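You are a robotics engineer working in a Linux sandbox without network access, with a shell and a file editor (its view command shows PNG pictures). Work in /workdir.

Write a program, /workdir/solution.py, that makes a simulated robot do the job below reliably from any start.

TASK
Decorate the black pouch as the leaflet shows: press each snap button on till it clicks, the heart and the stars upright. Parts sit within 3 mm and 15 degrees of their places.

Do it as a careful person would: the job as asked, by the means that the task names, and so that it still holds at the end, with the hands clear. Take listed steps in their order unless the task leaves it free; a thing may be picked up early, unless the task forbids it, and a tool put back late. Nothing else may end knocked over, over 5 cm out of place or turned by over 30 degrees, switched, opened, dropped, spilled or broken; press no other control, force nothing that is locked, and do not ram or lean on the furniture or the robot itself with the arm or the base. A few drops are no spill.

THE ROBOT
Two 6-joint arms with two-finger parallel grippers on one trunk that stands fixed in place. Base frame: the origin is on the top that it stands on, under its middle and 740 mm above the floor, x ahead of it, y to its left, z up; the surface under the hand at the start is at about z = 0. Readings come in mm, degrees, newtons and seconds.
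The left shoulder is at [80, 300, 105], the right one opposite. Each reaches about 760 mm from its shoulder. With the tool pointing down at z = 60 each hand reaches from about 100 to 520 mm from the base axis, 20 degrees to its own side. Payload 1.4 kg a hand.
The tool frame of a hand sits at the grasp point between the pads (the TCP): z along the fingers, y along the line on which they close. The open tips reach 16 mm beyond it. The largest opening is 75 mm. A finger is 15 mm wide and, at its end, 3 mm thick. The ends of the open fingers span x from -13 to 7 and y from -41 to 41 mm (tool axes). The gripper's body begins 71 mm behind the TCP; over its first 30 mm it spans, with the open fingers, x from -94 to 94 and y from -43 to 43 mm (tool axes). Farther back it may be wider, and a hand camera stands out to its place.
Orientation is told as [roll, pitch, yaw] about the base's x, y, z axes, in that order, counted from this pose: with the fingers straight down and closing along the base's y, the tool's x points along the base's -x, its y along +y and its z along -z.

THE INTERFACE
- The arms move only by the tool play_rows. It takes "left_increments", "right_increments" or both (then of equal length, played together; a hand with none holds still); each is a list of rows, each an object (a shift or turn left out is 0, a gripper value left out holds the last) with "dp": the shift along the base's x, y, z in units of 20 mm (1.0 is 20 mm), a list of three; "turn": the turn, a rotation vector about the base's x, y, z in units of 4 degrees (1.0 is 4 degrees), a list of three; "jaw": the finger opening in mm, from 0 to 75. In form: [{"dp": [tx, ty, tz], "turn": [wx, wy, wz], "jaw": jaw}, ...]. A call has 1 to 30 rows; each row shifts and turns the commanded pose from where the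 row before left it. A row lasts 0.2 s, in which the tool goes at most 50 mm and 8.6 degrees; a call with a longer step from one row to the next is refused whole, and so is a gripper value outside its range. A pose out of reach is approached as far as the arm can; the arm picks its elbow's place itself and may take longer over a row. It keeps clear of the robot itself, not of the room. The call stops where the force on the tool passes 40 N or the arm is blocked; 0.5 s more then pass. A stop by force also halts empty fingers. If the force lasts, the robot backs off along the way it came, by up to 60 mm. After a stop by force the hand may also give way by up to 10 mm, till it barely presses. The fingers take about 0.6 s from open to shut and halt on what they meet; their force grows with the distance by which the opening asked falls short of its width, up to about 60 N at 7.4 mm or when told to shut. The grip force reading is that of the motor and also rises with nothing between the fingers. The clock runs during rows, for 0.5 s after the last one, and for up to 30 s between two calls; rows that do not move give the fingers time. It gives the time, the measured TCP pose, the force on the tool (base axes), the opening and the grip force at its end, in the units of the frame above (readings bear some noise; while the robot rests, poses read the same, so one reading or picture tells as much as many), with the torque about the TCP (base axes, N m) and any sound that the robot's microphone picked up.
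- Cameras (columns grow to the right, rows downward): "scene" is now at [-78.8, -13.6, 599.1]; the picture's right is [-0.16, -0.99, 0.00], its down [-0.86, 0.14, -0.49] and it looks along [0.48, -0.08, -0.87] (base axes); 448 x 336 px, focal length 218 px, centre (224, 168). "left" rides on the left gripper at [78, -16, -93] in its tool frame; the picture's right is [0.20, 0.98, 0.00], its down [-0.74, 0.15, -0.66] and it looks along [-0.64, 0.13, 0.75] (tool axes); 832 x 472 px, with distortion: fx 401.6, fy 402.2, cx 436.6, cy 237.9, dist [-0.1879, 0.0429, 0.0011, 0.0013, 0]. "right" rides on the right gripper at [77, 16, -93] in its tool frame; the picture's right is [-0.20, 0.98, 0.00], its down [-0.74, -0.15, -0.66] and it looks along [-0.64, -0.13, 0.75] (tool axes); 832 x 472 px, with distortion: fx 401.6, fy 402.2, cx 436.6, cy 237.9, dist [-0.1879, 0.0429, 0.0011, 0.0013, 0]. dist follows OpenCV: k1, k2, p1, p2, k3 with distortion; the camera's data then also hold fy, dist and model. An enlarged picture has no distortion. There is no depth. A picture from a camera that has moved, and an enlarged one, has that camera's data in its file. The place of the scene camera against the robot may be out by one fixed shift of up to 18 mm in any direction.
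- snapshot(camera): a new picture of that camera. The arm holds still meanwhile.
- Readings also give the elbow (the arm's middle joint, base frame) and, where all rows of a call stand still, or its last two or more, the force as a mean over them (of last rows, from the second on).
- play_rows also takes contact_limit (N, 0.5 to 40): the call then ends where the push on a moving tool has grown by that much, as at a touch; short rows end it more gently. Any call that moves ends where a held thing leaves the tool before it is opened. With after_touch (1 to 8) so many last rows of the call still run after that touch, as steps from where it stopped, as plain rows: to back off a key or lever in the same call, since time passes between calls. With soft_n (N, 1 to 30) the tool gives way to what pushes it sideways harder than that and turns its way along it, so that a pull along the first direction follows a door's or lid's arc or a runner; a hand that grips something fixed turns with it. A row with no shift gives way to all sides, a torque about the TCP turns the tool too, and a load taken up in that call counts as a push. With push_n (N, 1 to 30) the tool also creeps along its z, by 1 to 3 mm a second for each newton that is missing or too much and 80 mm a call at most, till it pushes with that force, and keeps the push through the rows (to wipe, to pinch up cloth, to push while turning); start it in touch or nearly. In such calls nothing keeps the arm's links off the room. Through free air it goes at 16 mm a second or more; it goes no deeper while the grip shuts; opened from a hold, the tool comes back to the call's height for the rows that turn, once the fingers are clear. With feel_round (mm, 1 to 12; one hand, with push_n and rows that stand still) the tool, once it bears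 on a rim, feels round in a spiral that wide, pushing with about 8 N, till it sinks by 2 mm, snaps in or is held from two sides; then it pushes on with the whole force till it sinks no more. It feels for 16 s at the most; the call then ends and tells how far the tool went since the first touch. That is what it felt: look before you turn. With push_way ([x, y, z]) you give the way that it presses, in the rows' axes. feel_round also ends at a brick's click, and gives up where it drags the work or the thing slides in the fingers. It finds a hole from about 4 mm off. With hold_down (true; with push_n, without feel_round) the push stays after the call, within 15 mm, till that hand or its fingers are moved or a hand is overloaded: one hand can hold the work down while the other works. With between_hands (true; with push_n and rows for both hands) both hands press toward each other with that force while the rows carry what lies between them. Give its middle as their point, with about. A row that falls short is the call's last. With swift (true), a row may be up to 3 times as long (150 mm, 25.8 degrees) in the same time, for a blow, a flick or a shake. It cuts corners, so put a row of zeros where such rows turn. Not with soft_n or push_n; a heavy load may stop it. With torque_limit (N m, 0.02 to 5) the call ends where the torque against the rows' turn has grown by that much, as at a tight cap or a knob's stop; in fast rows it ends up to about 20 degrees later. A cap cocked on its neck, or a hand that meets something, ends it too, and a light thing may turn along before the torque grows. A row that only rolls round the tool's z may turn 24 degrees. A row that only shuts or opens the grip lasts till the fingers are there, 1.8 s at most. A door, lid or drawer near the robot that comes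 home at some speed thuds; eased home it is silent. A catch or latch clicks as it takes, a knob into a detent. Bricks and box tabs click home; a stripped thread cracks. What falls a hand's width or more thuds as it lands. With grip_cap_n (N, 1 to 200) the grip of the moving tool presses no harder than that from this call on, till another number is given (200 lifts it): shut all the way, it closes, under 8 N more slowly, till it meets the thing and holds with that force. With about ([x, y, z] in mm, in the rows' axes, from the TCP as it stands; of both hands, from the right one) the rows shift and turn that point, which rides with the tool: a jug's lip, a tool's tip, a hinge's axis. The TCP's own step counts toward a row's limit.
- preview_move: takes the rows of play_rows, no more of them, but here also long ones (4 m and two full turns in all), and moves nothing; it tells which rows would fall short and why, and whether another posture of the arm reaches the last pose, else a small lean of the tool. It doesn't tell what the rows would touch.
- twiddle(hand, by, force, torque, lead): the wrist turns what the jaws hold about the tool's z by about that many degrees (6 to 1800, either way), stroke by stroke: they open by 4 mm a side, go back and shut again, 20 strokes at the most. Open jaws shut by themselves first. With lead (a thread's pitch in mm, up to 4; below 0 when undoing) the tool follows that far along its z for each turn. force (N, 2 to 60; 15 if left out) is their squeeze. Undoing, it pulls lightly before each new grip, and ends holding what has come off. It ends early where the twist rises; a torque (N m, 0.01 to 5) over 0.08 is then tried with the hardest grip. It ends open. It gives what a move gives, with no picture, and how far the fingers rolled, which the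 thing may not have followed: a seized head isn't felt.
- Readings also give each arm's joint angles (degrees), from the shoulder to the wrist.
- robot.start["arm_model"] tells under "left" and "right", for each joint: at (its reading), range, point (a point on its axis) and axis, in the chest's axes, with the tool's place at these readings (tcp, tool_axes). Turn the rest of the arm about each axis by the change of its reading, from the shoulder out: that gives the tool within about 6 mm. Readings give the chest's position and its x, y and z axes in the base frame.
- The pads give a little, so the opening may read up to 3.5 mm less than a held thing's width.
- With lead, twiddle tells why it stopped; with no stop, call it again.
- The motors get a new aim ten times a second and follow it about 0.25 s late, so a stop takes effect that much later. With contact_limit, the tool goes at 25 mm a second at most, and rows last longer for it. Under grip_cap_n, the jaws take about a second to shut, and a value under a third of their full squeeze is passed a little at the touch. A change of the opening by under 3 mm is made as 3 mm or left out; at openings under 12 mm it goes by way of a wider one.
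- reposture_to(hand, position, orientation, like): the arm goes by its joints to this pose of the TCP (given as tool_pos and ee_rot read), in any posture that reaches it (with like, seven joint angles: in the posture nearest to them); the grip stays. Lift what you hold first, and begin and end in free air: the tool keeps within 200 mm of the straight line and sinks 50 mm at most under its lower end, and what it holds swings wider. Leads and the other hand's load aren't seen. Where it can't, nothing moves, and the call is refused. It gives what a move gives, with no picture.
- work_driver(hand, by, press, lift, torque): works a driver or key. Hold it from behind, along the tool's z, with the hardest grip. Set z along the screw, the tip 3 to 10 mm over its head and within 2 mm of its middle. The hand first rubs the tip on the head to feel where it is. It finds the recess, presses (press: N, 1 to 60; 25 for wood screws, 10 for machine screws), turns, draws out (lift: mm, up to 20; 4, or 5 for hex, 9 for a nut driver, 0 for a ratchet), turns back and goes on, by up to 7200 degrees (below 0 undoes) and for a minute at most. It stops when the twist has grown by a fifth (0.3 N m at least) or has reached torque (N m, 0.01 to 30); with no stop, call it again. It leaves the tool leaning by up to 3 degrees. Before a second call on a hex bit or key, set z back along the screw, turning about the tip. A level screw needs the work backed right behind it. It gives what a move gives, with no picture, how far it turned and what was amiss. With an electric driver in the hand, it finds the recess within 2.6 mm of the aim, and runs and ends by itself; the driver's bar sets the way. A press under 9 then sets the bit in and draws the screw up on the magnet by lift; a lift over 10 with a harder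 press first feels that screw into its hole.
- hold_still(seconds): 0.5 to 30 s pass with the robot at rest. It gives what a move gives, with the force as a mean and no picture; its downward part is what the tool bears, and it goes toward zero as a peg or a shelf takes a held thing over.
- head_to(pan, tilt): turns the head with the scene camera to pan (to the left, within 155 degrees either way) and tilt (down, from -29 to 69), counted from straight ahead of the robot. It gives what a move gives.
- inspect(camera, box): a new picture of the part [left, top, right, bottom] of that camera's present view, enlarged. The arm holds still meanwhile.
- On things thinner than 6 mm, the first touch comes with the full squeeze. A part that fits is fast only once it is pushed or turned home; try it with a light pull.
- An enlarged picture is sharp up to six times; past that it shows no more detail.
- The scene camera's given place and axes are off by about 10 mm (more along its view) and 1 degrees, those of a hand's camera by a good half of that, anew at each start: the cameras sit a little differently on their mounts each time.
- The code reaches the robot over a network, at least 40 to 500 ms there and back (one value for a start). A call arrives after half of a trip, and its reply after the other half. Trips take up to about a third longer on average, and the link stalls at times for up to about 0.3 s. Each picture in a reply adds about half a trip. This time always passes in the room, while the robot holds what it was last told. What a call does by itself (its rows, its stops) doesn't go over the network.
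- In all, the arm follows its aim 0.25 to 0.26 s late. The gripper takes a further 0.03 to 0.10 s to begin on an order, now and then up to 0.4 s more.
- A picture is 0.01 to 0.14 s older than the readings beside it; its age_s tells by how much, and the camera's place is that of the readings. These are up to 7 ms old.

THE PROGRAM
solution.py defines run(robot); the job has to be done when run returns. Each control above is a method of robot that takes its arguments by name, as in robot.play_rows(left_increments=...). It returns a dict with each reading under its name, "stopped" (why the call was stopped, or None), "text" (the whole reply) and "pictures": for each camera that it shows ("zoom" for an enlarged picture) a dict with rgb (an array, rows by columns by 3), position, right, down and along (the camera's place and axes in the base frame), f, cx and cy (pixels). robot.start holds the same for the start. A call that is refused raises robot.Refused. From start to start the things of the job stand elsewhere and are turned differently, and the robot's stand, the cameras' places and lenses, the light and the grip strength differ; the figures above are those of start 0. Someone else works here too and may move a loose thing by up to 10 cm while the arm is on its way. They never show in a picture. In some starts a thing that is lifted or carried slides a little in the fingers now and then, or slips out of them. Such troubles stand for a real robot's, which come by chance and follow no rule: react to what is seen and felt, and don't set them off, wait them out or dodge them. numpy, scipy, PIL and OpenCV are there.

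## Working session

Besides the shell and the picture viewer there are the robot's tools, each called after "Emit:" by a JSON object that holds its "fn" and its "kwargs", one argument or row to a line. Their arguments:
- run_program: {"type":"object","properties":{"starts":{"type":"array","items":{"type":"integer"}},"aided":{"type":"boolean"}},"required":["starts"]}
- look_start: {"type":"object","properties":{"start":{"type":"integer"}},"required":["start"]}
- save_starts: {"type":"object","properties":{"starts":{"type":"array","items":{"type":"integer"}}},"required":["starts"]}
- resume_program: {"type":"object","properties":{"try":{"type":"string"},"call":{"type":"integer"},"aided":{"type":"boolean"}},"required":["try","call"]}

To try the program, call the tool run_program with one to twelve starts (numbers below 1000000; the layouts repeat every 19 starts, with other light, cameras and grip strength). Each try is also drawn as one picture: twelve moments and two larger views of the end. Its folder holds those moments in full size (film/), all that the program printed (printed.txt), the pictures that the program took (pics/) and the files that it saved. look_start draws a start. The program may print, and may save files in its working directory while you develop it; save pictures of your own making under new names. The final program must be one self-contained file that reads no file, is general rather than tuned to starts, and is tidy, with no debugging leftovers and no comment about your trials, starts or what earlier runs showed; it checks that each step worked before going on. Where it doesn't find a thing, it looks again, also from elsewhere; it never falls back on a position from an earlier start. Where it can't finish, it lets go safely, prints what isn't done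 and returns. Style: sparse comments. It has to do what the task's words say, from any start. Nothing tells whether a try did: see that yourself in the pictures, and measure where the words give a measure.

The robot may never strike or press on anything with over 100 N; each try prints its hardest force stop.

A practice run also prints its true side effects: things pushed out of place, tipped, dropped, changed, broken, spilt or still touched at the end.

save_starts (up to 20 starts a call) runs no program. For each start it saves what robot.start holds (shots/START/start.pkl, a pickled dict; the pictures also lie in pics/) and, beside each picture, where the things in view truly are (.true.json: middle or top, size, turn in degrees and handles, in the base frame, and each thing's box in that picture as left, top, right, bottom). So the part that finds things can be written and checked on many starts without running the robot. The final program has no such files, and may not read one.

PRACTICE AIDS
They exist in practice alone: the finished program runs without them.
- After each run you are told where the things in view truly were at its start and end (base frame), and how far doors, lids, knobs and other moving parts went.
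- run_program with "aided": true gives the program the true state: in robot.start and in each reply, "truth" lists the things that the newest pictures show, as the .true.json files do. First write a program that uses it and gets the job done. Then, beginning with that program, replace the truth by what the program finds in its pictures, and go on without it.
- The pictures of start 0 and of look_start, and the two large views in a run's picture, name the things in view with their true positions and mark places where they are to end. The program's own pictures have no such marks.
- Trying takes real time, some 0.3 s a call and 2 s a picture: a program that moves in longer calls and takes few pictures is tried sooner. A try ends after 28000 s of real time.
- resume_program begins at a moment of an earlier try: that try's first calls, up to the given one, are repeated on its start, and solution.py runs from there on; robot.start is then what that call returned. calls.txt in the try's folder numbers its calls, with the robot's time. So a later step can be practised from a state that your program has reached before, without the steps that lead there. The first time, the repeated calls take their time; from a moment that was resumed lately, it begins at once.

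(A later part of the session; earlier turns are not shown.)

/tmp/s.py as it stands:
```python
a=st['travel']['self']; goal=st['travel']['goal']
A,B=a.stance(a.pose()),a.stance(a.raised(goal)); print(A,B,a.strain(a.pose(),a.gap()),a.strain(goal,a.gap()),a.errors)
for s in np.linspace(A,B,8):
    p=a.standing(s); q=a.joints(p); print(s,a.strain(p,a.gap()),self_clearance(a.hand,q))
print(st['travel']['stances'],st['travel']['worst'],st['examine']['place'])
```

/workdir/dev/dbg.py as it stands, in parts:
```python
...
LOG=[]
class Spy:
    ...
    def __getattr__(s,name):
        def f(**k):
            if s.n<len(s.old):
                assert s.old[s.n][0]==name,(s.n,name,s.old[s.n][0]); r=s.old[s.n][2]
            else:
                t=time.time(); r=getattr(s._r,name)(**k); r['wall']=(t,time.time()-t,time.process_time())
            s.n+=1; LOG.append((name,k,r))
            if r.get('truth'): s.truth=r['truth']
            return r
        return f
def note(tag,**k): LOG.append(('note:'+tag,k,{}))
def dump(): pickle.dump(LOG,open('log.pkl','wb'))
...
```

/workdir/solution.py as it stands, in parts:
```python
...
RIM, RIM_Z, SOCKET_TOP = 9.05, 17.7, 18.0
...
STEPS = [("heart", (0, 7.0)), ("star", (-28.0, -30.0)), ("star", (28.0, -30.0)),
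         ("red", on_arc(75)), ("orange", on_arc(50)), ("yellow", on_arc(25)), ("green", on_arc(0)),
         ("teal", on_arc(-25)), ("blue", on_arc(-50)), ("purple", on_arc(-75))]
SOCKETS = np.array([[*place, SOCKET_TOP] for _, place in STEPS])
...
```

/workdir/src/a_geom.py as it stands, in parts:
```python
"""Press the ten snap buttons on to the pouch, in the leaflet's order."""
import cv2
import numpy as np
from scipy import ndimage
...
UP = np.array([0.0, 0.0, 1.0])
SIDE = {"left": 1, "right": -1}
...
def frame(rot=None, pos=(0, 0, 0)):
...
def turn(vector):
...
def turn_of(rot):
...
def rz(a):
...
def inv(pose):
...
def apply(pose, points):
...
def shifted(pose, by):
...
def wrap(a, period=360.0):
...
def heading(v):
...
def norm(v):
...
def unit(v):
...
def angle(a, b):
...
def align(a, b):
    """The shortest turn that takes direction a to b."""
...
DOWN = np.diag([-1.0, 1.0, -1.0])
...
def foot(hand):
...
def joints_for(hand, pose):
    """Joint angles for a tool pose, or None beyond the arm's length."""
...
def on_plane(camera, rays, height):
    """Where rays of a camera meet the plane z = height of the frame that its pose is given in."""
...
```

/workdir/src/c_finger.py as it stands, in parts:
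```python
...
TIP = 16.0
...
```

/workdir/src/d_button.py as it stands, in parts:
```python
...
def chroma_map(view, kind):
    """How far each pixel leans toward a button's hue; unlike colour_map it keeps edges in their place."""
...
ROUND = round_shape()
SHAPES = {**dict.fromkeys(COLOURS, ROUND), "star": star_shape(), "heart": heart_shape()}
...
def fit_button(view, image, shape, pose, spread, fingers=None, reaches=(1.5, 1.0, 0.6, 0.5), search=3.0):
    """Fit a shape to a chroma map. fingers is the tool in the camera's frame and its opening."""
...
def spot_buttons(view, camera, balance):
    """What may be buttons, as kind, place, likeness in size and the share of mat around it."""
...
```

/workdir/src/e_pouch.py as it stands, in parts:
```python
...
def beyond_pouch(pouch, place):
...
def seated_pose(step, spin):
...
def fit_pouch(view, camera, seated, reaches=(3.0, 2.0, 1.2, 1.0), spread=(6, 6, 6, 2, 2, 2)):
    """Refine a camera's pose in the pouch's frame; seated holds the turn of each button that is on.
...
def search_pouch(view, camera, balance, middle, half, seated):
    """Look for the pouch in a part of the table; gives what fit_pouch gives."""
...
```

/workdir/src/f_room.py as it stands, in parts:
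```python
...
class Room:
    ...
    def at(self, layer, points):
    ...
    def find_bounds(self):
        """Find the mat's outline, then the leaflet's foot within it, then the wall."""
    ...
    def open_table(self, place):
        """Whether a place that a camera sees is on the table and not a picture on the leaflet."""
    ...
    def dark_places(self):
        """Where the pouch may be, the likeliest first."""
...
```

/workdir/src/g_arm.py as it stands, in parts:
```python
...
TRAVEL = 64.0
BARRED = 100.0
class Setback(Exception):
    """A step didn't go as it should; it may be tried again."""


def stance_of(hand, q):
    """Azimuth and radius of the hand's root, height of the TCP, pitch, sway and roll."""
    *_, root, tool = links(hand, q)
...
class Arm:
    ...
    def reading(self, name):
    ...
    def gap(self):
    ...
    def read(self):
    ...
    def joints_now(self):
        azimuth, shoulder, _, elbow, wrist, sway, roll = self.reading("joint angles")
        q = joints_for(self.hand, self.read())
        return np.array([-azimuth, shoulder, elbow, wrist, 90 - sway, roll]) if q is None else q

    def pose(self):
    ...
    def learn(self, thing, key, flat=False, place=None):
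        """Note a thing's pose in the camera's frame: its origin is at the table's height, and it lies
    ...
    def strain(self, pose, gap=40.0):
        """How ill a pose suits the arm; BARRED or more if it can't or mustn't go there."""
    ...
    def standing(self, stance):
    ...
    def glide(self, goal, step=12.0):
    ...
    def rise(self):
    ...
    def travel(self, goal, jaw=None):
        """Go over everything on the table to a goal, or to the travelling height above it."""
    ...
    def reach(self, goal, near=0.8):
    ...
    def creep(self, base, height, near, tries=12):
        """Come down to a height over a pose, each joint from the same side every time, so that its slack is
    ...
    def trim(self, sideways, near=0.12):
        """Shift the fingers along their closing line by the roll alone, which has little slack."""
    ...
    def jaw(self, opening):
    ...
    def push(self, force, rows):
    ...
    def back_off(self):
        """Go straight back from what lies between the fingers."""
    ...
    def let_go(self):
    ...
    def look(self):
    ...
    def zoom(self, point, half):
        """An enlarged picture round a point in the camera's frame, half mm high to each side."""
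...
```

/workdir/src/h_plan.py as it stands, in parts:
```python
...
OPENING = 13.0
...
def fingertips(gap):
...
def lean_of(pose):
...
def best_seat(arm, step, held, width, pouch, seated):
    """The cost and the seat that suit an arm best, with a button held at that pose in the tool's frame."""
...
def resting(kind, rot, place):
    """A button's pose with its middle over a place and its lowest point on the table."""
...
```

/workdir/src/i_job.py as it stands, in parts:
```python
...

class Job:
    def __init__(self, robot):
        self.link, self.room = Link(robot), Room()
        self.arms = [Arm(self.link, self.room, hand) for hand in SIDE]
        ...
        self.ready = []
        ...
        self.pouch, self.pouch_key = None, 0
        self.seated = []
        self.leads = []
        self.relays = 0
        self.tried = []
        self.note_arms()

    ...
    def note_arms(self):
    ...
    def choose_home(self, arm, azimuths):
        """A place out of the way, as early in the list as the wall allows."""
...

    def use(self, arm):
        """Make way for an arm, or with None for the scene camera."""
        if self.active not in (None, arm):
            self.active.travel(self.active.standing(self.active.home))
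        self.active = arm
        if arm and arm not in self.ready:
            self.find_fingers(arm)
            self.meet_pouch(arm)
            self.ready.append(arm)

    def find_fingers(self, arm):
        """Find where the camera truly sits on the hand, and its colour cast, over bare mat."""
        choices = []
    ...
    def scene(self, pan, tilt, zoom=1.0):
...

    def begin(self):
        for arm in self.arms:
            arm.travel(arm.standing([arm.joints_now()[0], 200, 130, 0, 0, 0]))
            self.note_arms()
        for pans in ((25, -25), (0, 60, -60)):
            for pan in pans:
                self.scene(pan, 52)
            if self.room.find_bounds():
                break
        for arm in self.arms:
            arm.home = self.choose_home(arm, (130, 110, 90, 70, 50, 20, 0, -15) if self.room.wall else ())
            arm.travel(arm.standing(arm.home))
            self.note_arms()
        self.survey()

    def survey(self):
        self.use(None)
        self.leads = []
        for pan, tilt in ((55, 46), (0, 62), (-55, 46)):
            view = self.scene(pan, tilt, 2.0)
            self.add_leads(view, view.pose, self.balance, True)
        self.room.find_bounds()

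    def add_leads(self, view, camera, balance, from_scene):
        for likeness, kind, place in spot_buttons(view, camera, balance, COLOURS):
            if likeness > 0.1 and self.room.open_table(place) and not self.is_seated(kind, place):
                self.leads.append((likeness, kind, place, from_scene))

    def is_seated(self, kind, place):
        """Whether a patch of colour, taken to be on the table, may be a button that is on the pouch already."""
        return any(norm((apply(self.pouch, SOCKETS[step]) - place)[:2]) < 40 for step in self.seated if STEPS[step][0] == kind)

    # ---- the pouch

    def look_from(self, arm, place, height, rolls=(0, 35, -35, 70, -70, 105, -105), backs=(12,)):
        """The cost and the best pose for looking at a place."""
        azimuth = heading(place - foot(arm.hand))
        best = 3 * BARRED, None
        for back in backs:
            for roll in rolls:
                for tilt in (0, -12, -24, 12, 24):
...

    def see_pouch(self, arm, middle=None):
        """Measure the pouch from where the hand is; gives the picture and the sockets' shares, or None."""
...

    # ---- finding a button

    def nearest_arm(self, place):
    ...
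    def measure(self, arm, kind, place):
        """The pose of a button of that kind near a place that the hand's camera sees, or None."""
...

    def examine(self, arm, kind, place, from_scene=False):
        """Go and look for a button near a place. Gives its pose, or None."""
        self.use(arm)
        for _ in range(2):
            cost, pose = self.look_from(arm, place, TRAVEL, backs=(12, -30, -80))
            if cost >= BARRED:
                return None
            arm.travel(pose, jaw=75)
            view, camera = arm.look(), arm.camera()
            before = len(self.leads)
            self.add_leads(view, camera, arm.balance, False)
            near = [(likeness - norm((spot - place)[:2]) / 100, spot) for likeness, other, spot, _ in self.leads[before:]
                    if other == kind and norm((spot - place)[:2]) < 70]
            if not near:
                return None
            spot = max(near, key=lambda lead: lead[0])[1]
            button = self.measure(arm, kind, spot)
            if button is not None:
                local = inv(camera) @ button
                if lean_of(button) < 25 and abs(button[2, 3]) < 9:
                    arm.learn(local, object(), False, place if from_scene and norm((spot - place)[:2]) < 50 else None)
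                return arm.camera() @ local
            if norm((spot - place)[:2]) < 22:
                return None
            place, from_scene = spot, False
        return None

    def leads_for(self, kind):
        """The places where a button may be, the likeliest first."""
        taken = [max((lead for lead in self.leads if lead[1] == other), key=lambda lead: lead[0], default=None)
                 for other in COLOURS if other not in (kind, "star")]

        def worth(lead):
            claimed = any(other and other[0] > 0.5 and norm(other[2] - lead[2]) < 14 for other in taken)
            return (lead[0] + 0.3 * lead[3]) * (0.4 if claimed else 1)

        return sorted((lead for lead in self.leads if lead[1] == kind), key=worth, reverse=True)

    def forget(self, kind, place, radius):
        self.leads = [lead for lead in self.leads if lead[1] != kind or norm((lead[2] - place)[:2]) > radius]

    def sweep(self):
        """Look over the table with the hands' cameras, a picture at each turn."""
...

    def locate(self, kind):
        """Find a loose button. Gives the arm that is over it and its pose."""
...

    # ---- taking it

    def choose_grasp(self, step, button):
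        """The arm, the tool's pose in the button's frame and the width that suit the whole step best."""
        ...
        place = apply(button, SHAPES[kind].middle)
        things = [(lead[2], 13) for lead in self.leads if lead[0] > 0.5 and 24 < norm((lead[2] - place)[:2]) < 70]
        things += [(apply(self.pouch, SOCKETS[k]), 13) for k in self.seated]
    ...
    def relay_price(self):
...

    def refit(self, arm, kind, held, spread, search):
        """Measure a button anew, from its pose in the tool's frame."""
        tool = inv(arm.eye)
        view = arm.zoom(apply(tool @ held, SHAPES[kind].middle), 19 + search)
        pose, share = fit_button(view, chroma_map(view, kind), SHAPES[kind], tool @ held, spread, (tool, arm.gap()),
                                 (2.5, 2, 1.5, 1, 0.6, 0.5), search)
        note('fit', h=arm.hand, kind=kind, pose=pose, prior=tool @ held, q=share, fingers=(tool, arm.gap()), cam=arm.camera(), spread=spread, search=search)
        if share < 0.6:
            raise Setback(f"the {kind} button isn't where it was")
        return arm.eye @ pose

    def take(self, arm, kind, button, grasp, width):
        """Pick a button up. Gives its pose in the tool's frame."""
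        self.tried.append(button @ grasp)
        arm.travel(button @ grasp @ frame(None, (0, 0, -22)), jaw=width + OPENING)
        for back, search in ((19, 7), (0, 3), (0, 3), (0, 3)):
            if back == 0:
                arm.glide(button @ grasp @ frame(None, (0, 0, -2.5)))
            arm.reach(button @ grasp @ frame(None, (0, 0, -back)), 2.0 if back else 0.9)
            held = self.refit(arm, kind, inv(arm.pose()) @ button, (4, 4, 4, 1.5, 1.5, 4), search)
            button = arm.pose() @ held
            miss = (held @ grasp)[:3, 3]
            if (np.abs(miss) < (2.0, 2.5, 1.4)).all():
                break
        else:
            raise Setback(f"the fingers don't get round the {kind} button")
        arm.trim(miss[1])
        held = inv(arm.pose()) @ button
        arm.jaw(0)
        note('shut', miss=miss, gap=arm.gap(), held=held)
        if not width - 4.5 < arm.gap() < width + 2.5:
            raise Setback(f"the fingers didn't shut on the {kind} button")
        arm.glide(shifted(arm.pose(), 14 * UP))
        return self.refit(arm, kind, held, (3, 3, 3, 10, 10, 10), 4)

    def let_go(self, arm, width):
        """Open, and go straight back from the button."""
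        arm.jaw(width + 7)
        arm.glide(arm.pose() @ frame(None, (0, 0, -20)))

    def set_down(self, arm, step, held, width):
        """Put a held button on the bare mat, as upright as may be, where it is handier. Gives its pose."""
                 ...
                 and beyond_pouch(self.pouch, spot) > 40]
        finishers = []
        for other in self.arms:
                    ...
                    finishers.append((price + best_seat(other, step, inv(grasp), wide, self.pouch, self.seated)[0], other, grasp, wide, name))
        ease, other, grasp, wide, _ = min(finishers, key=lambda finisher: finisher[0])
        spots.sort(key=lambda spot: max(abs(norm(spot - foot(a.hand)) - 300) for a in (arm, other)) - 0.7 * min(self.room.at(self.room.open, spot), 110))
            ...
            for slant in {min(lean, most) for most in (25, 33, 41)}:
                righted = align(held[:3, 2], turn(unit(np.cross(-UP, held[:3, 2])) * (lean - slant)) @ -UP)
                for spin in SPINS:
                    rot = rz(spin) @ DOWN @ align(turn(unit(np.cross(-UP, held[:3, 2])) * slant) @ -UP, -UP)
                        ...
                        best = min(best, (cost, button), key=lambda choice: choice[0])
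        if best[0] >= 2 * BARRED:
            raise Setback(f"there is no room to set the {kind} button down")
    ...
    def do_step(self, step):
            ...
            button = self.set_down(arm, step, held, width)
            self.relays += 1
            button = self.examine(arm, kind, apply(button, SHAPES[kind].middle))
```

```bash
cd /workdir && python - <<'EOF'
s=open('src/g_arm.py').read()
a='''        q = joints_for(self.hand, self.read())
        return np.array([-azimuth, shoulder, elbow, wrist, 90 - sway, roll]) if q is None else q
'''
assert a in s
s=s.replace(a,'''        q, side = joints_for(self.hand, self.read()), SIDE[self.hand]
        return np.array([-side * azimuth, shoulder, elbow, wrist, side * (sway - 90), side * roll]) if q is None else q
''')
open('src/g_arm.py','w').write(s)

s=open('src/i_job.py').read()
def rep(a,b):
    global s
    assert s.count(a)==1,(s.count(a),a)
    s=s.replace(a,b)
def cut(a,b): return s[s.index(a):s.index(b)]
rep('''        self.seated = []
        self.leads = []
        self.relays = 0
        self.tried = []
''','''        self.seated, self.doubts = {}, []
        self.leads = []
        self.relays, self.tried = 0, []
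''')
rep("class Job:\n",'''Lead = namedtuple("Lead", "likeness kind place from_scene")


class Job:
''')
rep(cut("    def use(self, arm):","    def find_fingers"),'''    def use(self, arm):
        """Make way for an arm, or with None for the scene camera."""
        if self.active not in (None, arm):
            self.active.travel(self.active.standing(self.active.home))
        self.active = arm
        if arm and arm not in self.ready:
            self.find_fingers(arm)
            self.ready.append(arm)
            if self.pouch is not None and self.visit_pouch(arm, [self.pouch[:3, 3]]):
                self.circle_pouch(arm)

''')
rep(cut("    def begin(self):","    # ---- the pouch"),'''    def begin(self):
        """Map the table, park the arms and find the pouch."""
        for arm in self.arms:
            arm.home, self.active = None, arm
            arm.travel(arm.standing([np.clip(arm.joints_now()[0], -20, 20), 200, 130, 0, 0, 0]))
            self.note_arms()
        for tilt, pans in ((52, (25, -25)), (52, (0, 60, -60)), (38, (0, 45, -45))):
            for pan in pans:
                self.scene(pan, tilt)
            if self.room.find_bounds():
                break
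        for arm in self.arms:
            self.active = arm
            arm.home = self.choose_home(arm, (130, 110, 90, 70, 50, 20, 0, -15) if self.room.wall else ())
            arm.travel(arm.standing(arm.home))
            self.note_arms()
        self.active = None
        self.survey()
        for place in self.room.dark_places():
            arm = self.nearest_arm(place)
            self.use(arm)
            if self.visit_pouch(arm, [place]):
                return self.circle_pouch(arm)
        raise Setback("the pouch isn't to be seen")

    def survey(self):
        self.use(None)
        self.leads = [lead for lead in self.leads if not lead.from_scene]
        for pan, tilt in ((55, 46), (0, 62), (-55, 46)):
            view = self.scene(pan, tilt, 2.0)
            self.add_leads(view, view.pose, self.balance, True)
        self.room.find_bounds()

    def add_leads(self, view, camera, balance, from_scene):
        for kind, place, likeness, mat in spot_buttons(view, camera, balance):
            on_pouch = self.pouch is not None and beyond_pouch(self.pouch, place) < 15
            likeness *= 0.15 + 0.85 * max(mat, 0.5 * on_pouch)
            higher = on_plane(frame(None, camera[:3, 3]), place - camera[:3, 3], SOCKET_TOP + 7)
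            if likeness > 0.1 and self.room.open_table(place) and not self.is_seated(kind, higher, 16):
                self.leads.append(Lead(likeness, kind, place, from_scene))

    def is_seated(self, kind, place, radius):
        """Whether what is seen at a place may be a button that is on the pouch already."""
        return any(norm((apply(self.pouch, SOCKETS[step]) - place)[:2]) < radius * (1.5 if STEPS[step][0] == kind else 1)
                   for step in self.seated)

''')
rep(cut("    def see_pouch(self","    # ---- finding a button"),'''    def find_pouch(self, arm, view, seated, middle):
        """The camera's pose in the pouch's frame and the sockets' shares, or None."""
        camera = arm.camera()
        fits = [search_pouch(view, camera, arm.balance, middle, 210, seated)]
        if self.pouch is not None:
            fits.append(fit_pouch(view, inv(self.pouch) @ camera, seated))
        quality, pose, shares = fit_pouch(view, max(fits, key=lambda fit: fit[0])[1], seated)
        note('pouch', h=arm.hand, q=quality, pose=pose, seated=dict(seated), cam=camera, shares=shares)
        return (pose, shares) if quality > 3.8 else None

    def see_pouch(self, arm, middle=None):
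        """Measure the pouch from where the hand is; gives the picture, or None."""
        view = arm.look()
        middle = self.pouch[:2, 3] if middle is None else middle
        found = self.find_pouch(arm, view, self.seated, middle)
        if found is None:
            return None
        seen = arm.camera() @ inv(found[0])
        first = not any(flat for *_, flat, _ in arm.sights)
        if not first and (norm((seen - self.pouch)[:2, 3]) > 14 or abs(turn_of(seen @ inv(self.pouch))[2]) > 5):
            self.pouch_key += 1
        tie = middle if first and norm(seen[:2, 3] - middle) < 45 else None
        arm.learn(inv(found[0]), ("pouch", self.pouch_key), True, tie)
        self.pouch = arm.camera() @ inv(found[0])
        return view

    def visit_pouch(self, arm, places):
        """Go and look for the pouch at some places."""
        for place in places:
            for rolls in ((0, 35, -35, 70, -70, 105, -105), (60, -60, 90, -90)):
                cost, pose = self.look_from(arm, place, 90, rolls, (0, -50, -100, -150, -200))
                if cost < BARRED:
                    arm.travel(pose, jaw=None if arm.width else 75)
                    if self.see_pouch(arm, place[:2]):
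                        return True
        return False

    def circle_pouch(self, arm):
        """See the pouch from both sides, which shows an arm its errors."""
        for rolls in ((45, 25, 65), (-45, -25, -65)):
            cost, pose = self.look_from(arm, self.pouch[:3, 3], 70, rolls, (0, -50, -100))
            if cost < 20:
                arm.travel(pose)
                self.see_pouch(arm)

    def regain_pouch(self, arm):
        if not self.visit_pouch(arm, [self.pouch[:3, 3]]):
            self.survey()
            self.use(arm)
            if not self.visit_pouch(arm, self.room.dark_places()):
                raise Setback("the pouch isn't to be seen")

''')
rep(cut("    def examine(self","    def sweep(self"),'''    def examine(self, arm, kind, place, from_scene=False):
        """Go and look for a loose button near a place. Gives its pose, or None."""
        self.use(arm)
        for _ in range(2):
            cost, pose = self.look_from(arm, place, TRAVEL, backs=(12, -30, -80))
            if cost >= BARRED:
                return None
            arm.travel(pose, jaw=75)
            view, camera = arm.look(), arm.camera()
            before = len(self.leads)
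            self.add_leads(view, camera, arm.balance, False)
            near = [lead for lead in self.leads[before:] if lead.kind == kind and norm((lead.place - place)[:2]) < 70]
            if not near:
                return None
            spot = max(near, key=lambda lead: lead.likeness - norm((lead.place - place)[:2]) / 100).place
            button = self.measure(arm, kind, spot)
            if button is not None:
                if self.is_seated(kind, button[:3, 3], 9):
                    return None
                local = inv(camera) @ button
                if lean_of(button) < 25 and abs(button[2, 3]) < 7:
                    arm.learn(local, object(), False, place if from_scene and norm((spot - place)[:2]) < 40 else None)
                return arm.camera() @ local
            if norm((spot - place)[:2]) < 22:
                return None
            place, from_scene = spot, False
        return None

    def leads_for(self, kind):
        """The places where a button may be, the likeliest first."""
        taken = [max((lead for lead in self.leads if lead.kind == other), key=lambda lead: lead.likeness, default=None)
                 for other in COLOURS if other not in (kind, "star")]

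        def worth(lead):
            claimed = any(other and 0.5 < other.likeness and norm(other.place - lead.place) < 14 for other in taken)
            return (lead.likeness + 0.3 * lead.from_scene) * (0.4 if claimed else 1)

        return sorted((lead for lead in self.leads if lead.kind == kind), key=worth, reverse=True)

    def expect(self, kind, place):
        self.leads.append(Lead(4.0, kind, np.r_[place[:2], 10.0], False))

    def forget(self, kind, place, radius):
        self.leads = [lead for lead in self.leads if kind not in (None, lead.kind) or norm((lead.place - place)[:2]) > radius]

''')
rep(cut("    def locate(self","    # ---- taking it"),'''    def searches(self):
        """Look further and further; at each turn, the least likeness that is worth a closer look."""
        yield 0.3
        self.survey()
        yield 0.3
        for _ in self.sweep():
            yield 0.3
        yield 0.0

    def locate(self, kind):
        """Find a loose button. Gives the arm that is over it and its pose."""
        for least in self.searches():
            for _ in range(6):
                leads = [lead for lead in self.leads_for(kind) if lead.likeness > least]
                if not leads:
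                    break
                arm = self.nearest_arm(leads[0].place)
                try:
                    button = self.examine(arm, kind, leads[0].place, leads[0].from_scene)
                finally:
                    self.forget(kind, leads[0].place, 30)
                if button is not None:
                    self.forget(kind, button[:3, 3], 30)
                    self.expect(kind, apply(button, SHAPES[kind].middle))
                    return arm, button
        raise Setback(f"no loose {kind} button is to be seen")

''')
rep("things = [(lead[2], 13) for lead in self.leads if lead[0] > 0.5 and 24 < norm((lead[2] - place)[:2]) < 70]",
    "things = [(lead.place, 13) for lead in self.leads if lead.likeness > 0.5 and 24 < norm((lead.place - place)[:2]) < 70]")
rep(cut("    def refit(self","    def set_down(self"),'''    def refit(self, arm, kind, held, spread, search):
        """Measure a button anew, from its pose in the tool's frame; None if it isn't there."""
        tool = inv(arm.eye)
        view = arm.zoom(apply(tool @ held, SHAPES[kind].middle), 19 + search)
        image, fits = chroma_map(view, kind), []
        for wider in (1, 2):
            pose, share = fit_button(view, image, SHAPES[kind], tool @ held, np.array(spread) * wider, (tool, arm.gap()),
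                                     (2.5,) * wider + (2, 1.5, 1, 0.6, 0.5), search * wider)
            pose, share = fit_button(view, image, SHAPES[kind], pose, spread, (tool, arm.gap()), (1, 0.6, 0.5), 0.4)
            fits.append((share, pose))
            if share > 0.82:
                break
        share, pose = max(fits, key=lambda fit: fit[0])
        note('fit', h=arm.hand, kind=kind, pose=pose, prior=tool @ held, q=share, fingers=(tool, arm.gap()), cam=arm.camera(), spread=spread, search=search)
        return arm.eye @ pose if share > 0.62 else None

    def check_hold(self, arm, kind):
        """Measure how the held button sits in the fingers now."""
        arm.held = self.refit(arm, kind, arm.held, (3, 3, 3, 8, 8, 8), 4)
        if arm.held is None:
            raise Setback(f"the {kind} button has slipped")

    def take(self, arm, kind, button, grasp, width):
        self.tried.append(button @ grasp)
        arm.travel(button @ grasp @ frame(None, (0, 0, -22)), jaw=width + OPENING)
        for back, search in ((19, 7), (0, 3), (0, 3), (0, 3)):
            if back == 0:
                arm.glide(button @ grasp @ frame(None, (0, 0, -2.5)))
            arm.reach(button @ grasp @ frame(None, (0, 0, -back)), 2.0 if back else 0.9)
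            held = self.refit(arm, kind, inv(arm.pose()) @ button, (4, 4, 4, 1.5, 1.5, 4), search)
            if held is None:
                raise Setback(f"the {kind} button isn't where it was")
            button = arm.pose() @ held
            miss = (held @ grasp)[:3, 3]
            if (np.abs(miss) < (2.0, 2.5, 1.4)).all():
                break
        else:
            raise Setback(f"the fingers don't get round the {kind} button")
        arm.trim(miss[1])
        held, arm.width = inv(arm.pose()) @ button, width
        arm.jaw(0)
        note('shut', miss=miss, gap=arm.gap(), held=held)
        if not width - 4.5 < arm.gap() < width + 2.5:
            arm.let_go()
            raise Setback(f"the fingers didn't shut on the {kind} button")
        self.forget(kind, button[:3, 3], 50)
        self.forget(None, button[:3, 3], 18)
        arm.held = held
        arm.glide(shifted(arm.pose(), 14 * UP))
        self.check_hold(arm, kind)

    def fetch(self, step):
        """Find a step's button and pick it up. Gives the arm that holds it."""
        kind = STEPS[step][0]
        arm, button = self.locate(kind)
        for _ in range(3):
            taker, grasp, width = self.choose_grasp(step, button)
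            if taker is arm:
                self.take(arm, kind, button, grasp, width)
                return arm
            arm, button = taker, self.examine(taker, kind, apply(button, SHAPES[kind].middle))
            if button is None:
                break
        raise Setback(f"the {kind} button isn't where it was")

    # ---- putting it down

    def bare_spots(self, arm):
        """Places on the mat near an arm that have room round them."""
        room = self.room
        return [spot for spot in room.cells[::7, ::7].reshape(-1, 3) if room.at(room.open, spot) > 40
                and norm(spot - foot(arm.hand)) < 520 and room.at(room.table, spot) and room.open_table(spot)
                and all(norm((lead.place - spot)[:2]) > 50 for lead in self.leads if lead.likeness > 0.5)
                and beyond_pouch(self.pouch, spot) > 40]

    def put_away(self, arm, kind):
        """Put down what the fingers hold, however it sits in them."""
        choices = []
        for spot in self.bare_spots(arm):
            pose = frame(rz(heading(spot - foot(arm.hand))) @ DOWN, spot + (TIP + 5) * UP)
            choices.append((arm.strain(pose) + norm(spot - arm.pose()[:3, 3]) / 100 - min(self.room.at(self.room.open, spot), 80) / 20, pose))
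        cost, pose = min(choices, key=lambda choice: choice[0], default=(BARRED, None))
        if cost > BARRED / 2:
            raise Setback(f"there is no room to put the {kind} button down")
        arm.travel(pose)
        arm.reach(pose, 2.0)
        self.expect(kind, pose[:3, 3])
        arm.let_go()

''')
rep(cut("    def set_down(self","        finishers = []"),'''    def set_down(self, arm, step):
        """Put the held button on the bare mat, as upright as may be, where it is handier."""
        kind, held, width = STEPS[step][0], arm.held, arm.width
        lean = angle(held[:3, 2], -UP)
        spots = self.bare_spots(arm)
''')
rep("        ease, other, grasp, wide, _ = min(","        _, other, grasp, wide, _ = min(")
rep("                righted = align(held[:3, 2], turn(unit(np.cross(-UP, held[:3, 2])) * (lean - slant)) @ -UP)\n","")
s=s[:s.index("        if best[0] >= 2 * BARRED:")]+'''        self.relays += 1
        if best[0] >= 2 * BARRED:
            return self.put_away(arm, kind)
        tool, spot = best[1] @ inv(held), apply(best[1], SHAPES[kind].middle)
        note('relay', kind=kind, h=arm.hand, button=best[1], cost=best[0], lean=lean)
        arm.travel(tool)
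        self.check_hold(arm, kind)
        tool = resting(kind, (tool @ arm.held)[:3, :3], spot) @ inv(arm.held)
        arm.glide(shifted(tool, 5 * UP))
        arm.reach(shifted(tool, -0.5 * UP), 1.2)
        self.expect(kind, spot)
        arm.let_go()

    # ---- pressing it on

    def seat_for(self, arm, step):
        """The best seat for the held button, or None if it had better be taken anew."""
        low = apply(inv(arm.held), fingertips(arm.gap()))[:, 2].min()
        if angle(arm.held[:3, 2], -UP) > 36 or low < 0:
            return None
        cost, seat = best_seat(arm, step, arm.held, arm.width, self.pouch, self.seated)
        return seat if cost < min(self.relay_price() + 5, BARRED) else None

    def hover(self, arm, step, seat):
        """Bring the held button over its socket and measure both. Gives the seat, or None as seat_for does."""
        for _ in range(5):
            if seat is None:
                seat = self.seat_for(arm, step)
                if seat is None:
                    return None
                arm.travel(self.pouch @ seat @ inv(arm.held))
            base = self.pouch @ seat @ inv(arm.held)
            arm.creep(base, 19, 1.5, 3)
            if not self.see_pouch(arm):
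                self.regain_pouch(arm)
                seat = None
                continue
            self.check_hold(arm, STEPS[step][0])
            goal = self.pouch @ seat @ inv(arm.held)
            off, turned = norm((goal - base)[:3, 3]), norm(turn_of(goal @ inv(base)))
            if off > 25 or turned > 12 or arm.strain(goal, arm.gap()) >= BARRED or self.seat_for(arm, step) is None:
                seat = None
            elif off < 8 and turned < 6:
                return seat
        raise Setback(f"the {STEPS[step][0]} button doesn't come to rest over its socket")

    def push_in(self, arm, step, base, spin, forces):
        """Lower the stud on to the socket and push till it snaps; the hand ends unloaded."""
        snaps = self.link.snaps
        try:
            arm.creep(base, 2.5, 0.4)
            arm.trim((inv(arm.pose()) @ shifted(base, 2.5 * UP))[1, 3])
            note('aimed', miss=inv(base) @ arm.pose())
            for force in forces:
                if self.link.snaps == snaps:
                    arm.push(force, 8)
                    note('push', force=force, text=self.link.state['text'], z=(arm.pose() - base)[2, 3], F=arm.reading('wrist_force'))
            arm.push(1, 10)
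        finally:
            self.pouch_key += 1
            if self.link.snaps > snaps:
                self.seated[step] = spin

    def press(self, arm, step):
        """Press the held button on. False if it has to be taken anew."""
        seat, deeper = None, 0.0
        for attempt, aside in enumerate(((0, 0), (0, 0), (0, 0), (0, 1.5), (0, -1.5))):
            seat = self.hover(arm, step, seat)
            if seat is None:
                return False
            sight = unit((arm.held - arm.eye)[:3, 3])
            stud = shifted(arm.held, deeper * sight + (*aside, 0))
            note('attempt', deeper=deeper)
            self.push_in(arm, step, self.pouch @ seat @ inv(stud), heading(seat[:3, 0]), (14, 24 if attempt < 2 else 30))
            if step in self.seated:
                note('snapped', step=step, held=arm.held, eye=arm.eye, spin=self.seated[step])
                return True
            # The stud rests on the socket's top, which tells how far from the camera it truly is.
            found = self.find_pouch(arm, arm.look(), self.seated, self.pouch[:2, 3])
            held = self.refit(arm, STEPS[step][0], arm.held, (3, 3, 3, 8, 8, 8), 4)
            if found and held is not None:
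                tool, arm.held = found[0] @ inv(arm.eye), held
                deeper = np.clip((SOCKET_TOP - (tool @ held)[2, 3]) / (tool[:3, :3] @ sight)[2], -6, 6)
                note('touch', stud=inv(seat) @ tool @ shifted(held, deeper * sight), deeper=deeper)
            arm.glide(shifted(arm.pose(), 12 * UP))
        return False

    def confirm(self, arm, step):
        """See that a button that snapped has stayed on, in its place and upright."""
        kind, view = STEPS[step][0], self.see_pouch(arm)
        seat = self.pouch @ seated_pose(step, self.seated[step])
        button = self.refit(arm, kind, inv(arm.pose()) @ seat, (1.5, 1.5, 1.5, 2, 2, 8), 3) if view else None
        note('confirm', step=step, kind=kind, seat=seat, button=None if button is None else arm.pose() @ button, cam=inv(self.pouch) @ arm.camera())
        if button is not None:
            off = inv(seat) @ arm.pose() @ button
            self.seated[step] += heading(off[:3, 0]) * (SHAPES[kind] is not ROUND)
            if norm(off[:2, 3]) < 3 and abs(wrap(self.seated[step], SHAPES[kind].period or 1)) < 15:
                return
        elif view:
            others = {other: spin for other, spin in self.seated.items() if other != step}
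            found = self.find_pouch(arm, view, others, self.pouch[:2, 3])
            if found and found[1][step] > 0.75:
                self.seated = others
                self.expect(kind, seat[:3, 3])
                raise Setback(f"the {kind} button didn't stay on")
        self.doubts.append(step)

    # ---- the whole

    def holder(self):
        return next((arm for arm in self.arms if arm.width), None)

    def do_step(self, step):
        while step not in self.seated:
            if self.relays > 7:
                raise Setback(f"the {STEPS[step][0]} button doesn't go on")
            arm = self.holder() or self.fetch(step)
            self.use(arm)
            if arm.held is None:
                self.put_away(arm, STEPS[step][0])
            elif not self.press(arm, step):
                self.set_down(arm, step)
        if self.holder():
            self.holder().let_go()
        self.confirm(self.active, step)

    def recover(self, step):
        """Get the working hand clear after a setback, and see whether it still holds its button."""
        arm = self.active
        if arm is None:
            return
        if arm.width and step in self.seated:
            arm.push(1, 10)
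            return arm.let_go()
        if arm.width:
            arm.jaw(0)
            if arm.gap() < 5:
                self.expect(STEPS[step][0], arm.pose()[:3, 3])
                arm.held = arm.width = None
        if arm.pose()[2, 3] < 45:
            arm.back_off()
        arm.rise()

    def insist(self, action, step):
        """Do something, trying again after setbacks."""
        for _ in range(12):
            try:
                return action()
            except TROUBLES as trouble:
                reason = trouble
                note('setback', text=traceback.format_exc() if not isinstance(trouble, Setback) else str(trouble), step=step)
            with suppress(*TROUBLES):
                self.recover(step)
        raise Setback(reason)

    def decorate(self):
        self.insist(self.begin, None)
        for step in range(len(STEPS)):
            self.relays, self.tried = 0, []
            self.insist(lambda: self.do_step(step), step)

    def finish(self):
        """Leave nothing in the hands, park them and say what isn't done."""
        left = [step for step in range(len(STEPS)) if step not in self.seated]
        if self.holder():
            with suppress(Setback):
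                self.insist(lambda: self.holder() and self.put_away(self.holder(), STEPS[left[0]][0]), left[0])
        with suppress(Setback):
            self.insist(lambda: self.use(None) if all(arm.home is not None for arm in self.arms) else None, None)
        for step in left:
            print(f"Not done: the {STEPS[step][0]} button is not on.")
        for step in self.doubts:
            print(f"The {STEPS[step][0]} button snapped in, but no picture confirmed its place and turn.")
        if not left:
            print("All ten buttons snapped in.")


def run(robot):
    job = Job(robot)
    try:
        job.decorate()
    except Setback as setback:
        print(f"Stopped: {setback}.")
    job.finish()
'''
open('src/i_job.py','w').write(s)

s=open('src/a_geom.py').read()
rep("import cv2\n","from collections import namedtuple\nfrom contextlib import suppress\n\nimport cv2\n")
open('src/a_geom.py','w').write(s)
s=open('src/g_arm.py').read()
rep('''it may be tried again."""
''','''it may be tried again."""


TROUBLES = (Setback, ValueError, cv2.error)
''')
open('src/g_arm.py','w').write(s)
EOF
sed -n '/def set_down/,/def seat_for/p' src/i_job.py
```

```text
    def set_down(self, arm, step):
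        """Put the held button on the bare mat, as upright as may be, where it is handier."""
        kind, held, width = STEPS[step][0], arm.held, arm.width
        lean = angle(held[:3, 2], -UP)
        spots = self.bare_spots(arm)
        finishers = []
        for other in self.arms:
            for price, grasp, wide, name in grasps(kind, resting(kind, rx(-HEART_LEAN * (kind == "heart")), np.zeros(3)), 0):
                if name[1] in (-18, 0, 18) and all(name != f[4] or other is not f[1] for f in finishers):
                    finishers.append((price + best_seat(other, step, inv(grasp), wide, self.pouch, self.seated)[0], other, grasp, wide, name))
        _, other, grasp, wide, _ = min(finishers, key=lambda finisher: finisher[0])
        spots.sort(key=lambda spot: max(abs(norm(spot - foot(a.hand)) - 300) for a in (arm, other)) - 0.7 * min(self.room.at(self.room.open, spot), 110))
        period = SHAPES[kind].period or 18
        best = (3 * BARRED,)
        for spot in spots[:14]:
            after = [other.strain(tool, wide + OPENING) + abs(other.joints(tool)[5]) / 50 if other.joints(tool) is not None else BARRED
                     for tool in (resting(kind, rz(spin), spot) @ grasp for spin in SPINS)]
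            for slant in {min(lean, most) for most in (25, 33, 41)}:
                for spin in SPINS:
                    rot = rz(spin) @ DOWN @ align(turn(unit(np.cross(-UP, held[:3, 2])) * slant) @ -UP, -UP)
                    button = resting(kind, rot @ held[:3, :3], spot)
                    tool = button @ inv(held)
                    cost = arm.strain(tool, width + 7) + 0.5 * (lean - slant)
                    if cost < min(best[0], BARRED):
                        turned = round(heading(button[:3, 0]) / 18)
                        cost += arm.strain(arm.raised(tool), width) + abs(arm.joints(tool)[5]) / 80 - 0.05 * min(self.room.at(self.room.open, spot), 90)
                        cost += min(after[(turned + k) % len(SPINS)] for k in range(0, len(SPINS), period // 18)) / (1 if lean < 60 else 20)
                        best = min(best, (cost, button), key=lambda choice: choice[0])
        self.relays += 1
        if best[0] >= 2 * BARRED:
            return self.put_away(arm, kind)
        tool, spot = best[1] @ inv(held), apply(best[1], SHAPES[kind].middle)
        note('relay', kind=kind, h=arm.hand, button=best[1], cost=best[0], lean=lean)
        arm.travel(tool)
        self.check_hold(arm, kind)
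        tool = resting(kind, (tool @ arm.held)[:3, :3], spot) @ inv(arm.held)
        arm.glide(shifted(tool, 5 * UP))
        arm.reach(shifted(tool, -0.5 * UP), 1.2)
        self.expect(kind, spot)
        arm.let_go()

    # ---- pressing it on

    def seat_for(self, arm, step):
```

```bash
cd /workdir && df -h . | tail -1; du -sh runs runs/019_start9 runs/019_start9/*; head -c 1500 runs/019_start9/calls.txt; ls runs/019_start9/pics | head -8
```

```text
/dev/vda        252G  3.1G   79G   4% /
1.4G	runs
1 2.4 s play_rows
2 4.8 s play_rows
3 6.3 s head_to
4 6.4 s snapshot
5 8.1 s head_to
6 8.2 s snapshot
7 13.6 s play_rows
8 18.6 s play_rows
9 20.6 s head_to
10 20.8 s inspect
11 22.6 s head_to
12 22.7 s inspect
13 24.6 s head_to
14 24.7 s inspect
15 31.7 s play_rows
16 32.9 s play_rows
17 33.0 s inspect
18 35.7 s play_rows
19 35.8 s snapshot
20 38.0 s play_rows
21 38.1 s snapshot
22 41.0 s play_rows
23 41.1 s snapshot
24 47.9 s play_rows
25 49.7 s play_rows
26 55.2 s play_rows
27 55.3 s inspect
28 59.4 s play_rows
29 59.5 s snapshot
30 61.7 s play_rows
31 61.8 s snapshot
32 64.7 s play_rows
33 64.8 s snapshot
34 67.5 s play_rows
35 67.7 s snapshot
36 68.0 s inspect
37 70.8 s play_rows
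38 72.6 s play_rows
39 73.6 s play_rows
40 73.7 s inspect
41 75.1 s play_rows
42 76.1 s play_rows
43 77.1 s play_rows
44 78.1 s play_rows
45 78.2 s inspect
46 79.1 s play_rows
47 79.9 s play_rows
48 81.1 s play_rows
49 82.4 s play_rows
50 82.5 s inspect
51 84.4 s play_rows
52 88.8 s play_rows
53 90.6 s play_rows
54 92.7 s play_rows
55 92.8 s snapshot
56 93.0 s inspect
57 94.9 s play_rows
58 96.9 s play_rows
59 97.7 s play_rows
60 98.5 s play_rows
61 100.7 s play_rows
62 103.3 s play_rows
63 103.5 s snapshot
64 103.6 s inspect
65 104.9 s play_rows
66 106.2 s play_rows
67 107.4 s play_rows
68 110.0 s play_rows
69 110.1 s snapshot
70 110.4 s inspect
71 113.7 s play_rows
72 115.5 s play_rows
73 116.7 s play_rows
74 116.8 s inspect
75 118.1 s play_rows
76 119.1 s play_rows
77 120.1 s play_rows
78 121000_left.json
000_left.png
000_right.json
000_right.png
000_scene.json
000_scene.png
005_scene.json
005_scene.png
```

```bash
cd /workdir && python - <<'EOF'
s=open('src/i_job.py').read()
a=s[s.index("        left = [step for step in range(len(STEPS))"):s.index("        for step in left:")]
s=s.replace(a,'''        left = [step for step in range(len(STEPS)) if step not in self.seated]
        step = left[0] if left else len(STEPS) - 1
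        with suppress(Setback):
            self.insist(lambda: self.holder() and self.put_away(self.holder(), STEPS[step][0]), step)
        if all(arm.home is not None for arm in self.arms):
            with suppress(Setback):
                self.insist(lambda: self.use(None), step)
''').replace("self.insist(self.begin, None)","self.insist(self.begin, 0)")
open('src/i_job.py','w').write(s)
s=open('dev/dbg.py').read()
s=s.replace("t=time.time(); r=getattr(s._r,name)(**k); r['wall']=(t,time.time()-t,time.process_time())","""t=time.time()
                try: r=getattr(s._r,name)(**k)
                except s.Refused as e: s.n+=1; LOG.append((name,k,{'refused':str(e)})); raise
                r['wall']=(t,time.time()-t,time.process_time())""")
open('dev/dbg.py','w').write(s)
EOF
cat > dev/e12.py <<'EOF'
TROUBLES=(Exception,)
_run=run
def run(robot):
    robot=Spy(robot)
    try: _run(robot)
    finally:
        dump(); print('setbacks',[(k['step'],k['text'][-70:]) for n,k,r in LOG if n=='note:setback'][:12])
EOF
cat > dev/build.py <<'EOF'
"python dev/build.py [experiment]  ->  solution.py; without an experiment the notes are stripped"
import glob,sys,re,ast,builtins,symtable
s=''.join(open(f).read() for f in sorted(glob.glob('src/[a-w]_*.py')))
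if len(sys.argv)>1: s+=open('dev/dbg.py').read()+open('dev/%s.py'%sys.argv[1]).read()
else: s=''.join(l for l in s.splitlines(True) if not l.lstrip().startswith('note('))
open('solution.py','w').write(s)
G={}; exec(compile(s,'solution.py','exec'),G)
def walk(t):
    for y in t.get_symbols():
        if y.is_global() and y.is_referenced() and y.get_name() not in G and not hasattr(builtins,y.get_name()): print('undefined',y.get_name(),'in',t.get_name())
    for c in t.get_children(): walk(c)
walk(symtable.symtable(s,'s','exec'))
T=ast.parse(s); defined={n.name for n in ast.walk(T) if isinstance(n,ast.FunctionDef)}|{n.attr for n in ast.walk(T) if isinstance(n,ast.Attribute) and isinstance(n.ctx,ast.Store)}
for n in ast.walk(T):
    if isinstance(n,ast.Attribute) and isinstance(n.value,ast.Name) and n.value.id in('self','arm','other','view','room') and n.attr not in defined|{'SIZE','likeness','place'}: print('attr?',n.attr,n.lineno)
if len(sys.argv)==1:
    for name in sorted(defined|{k for k in G if k.isupper()}):
        if len(re.findall(r'\b%s\b'%name,s))<2 and name not in('run',): print('unused',name)
print(len(s.splitlines()),'lines')
EOF
python dev/build.py; python dev/build.py e12
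```

```text
undefined place in top
1918 lines
undefined place in top
1967 lines
```

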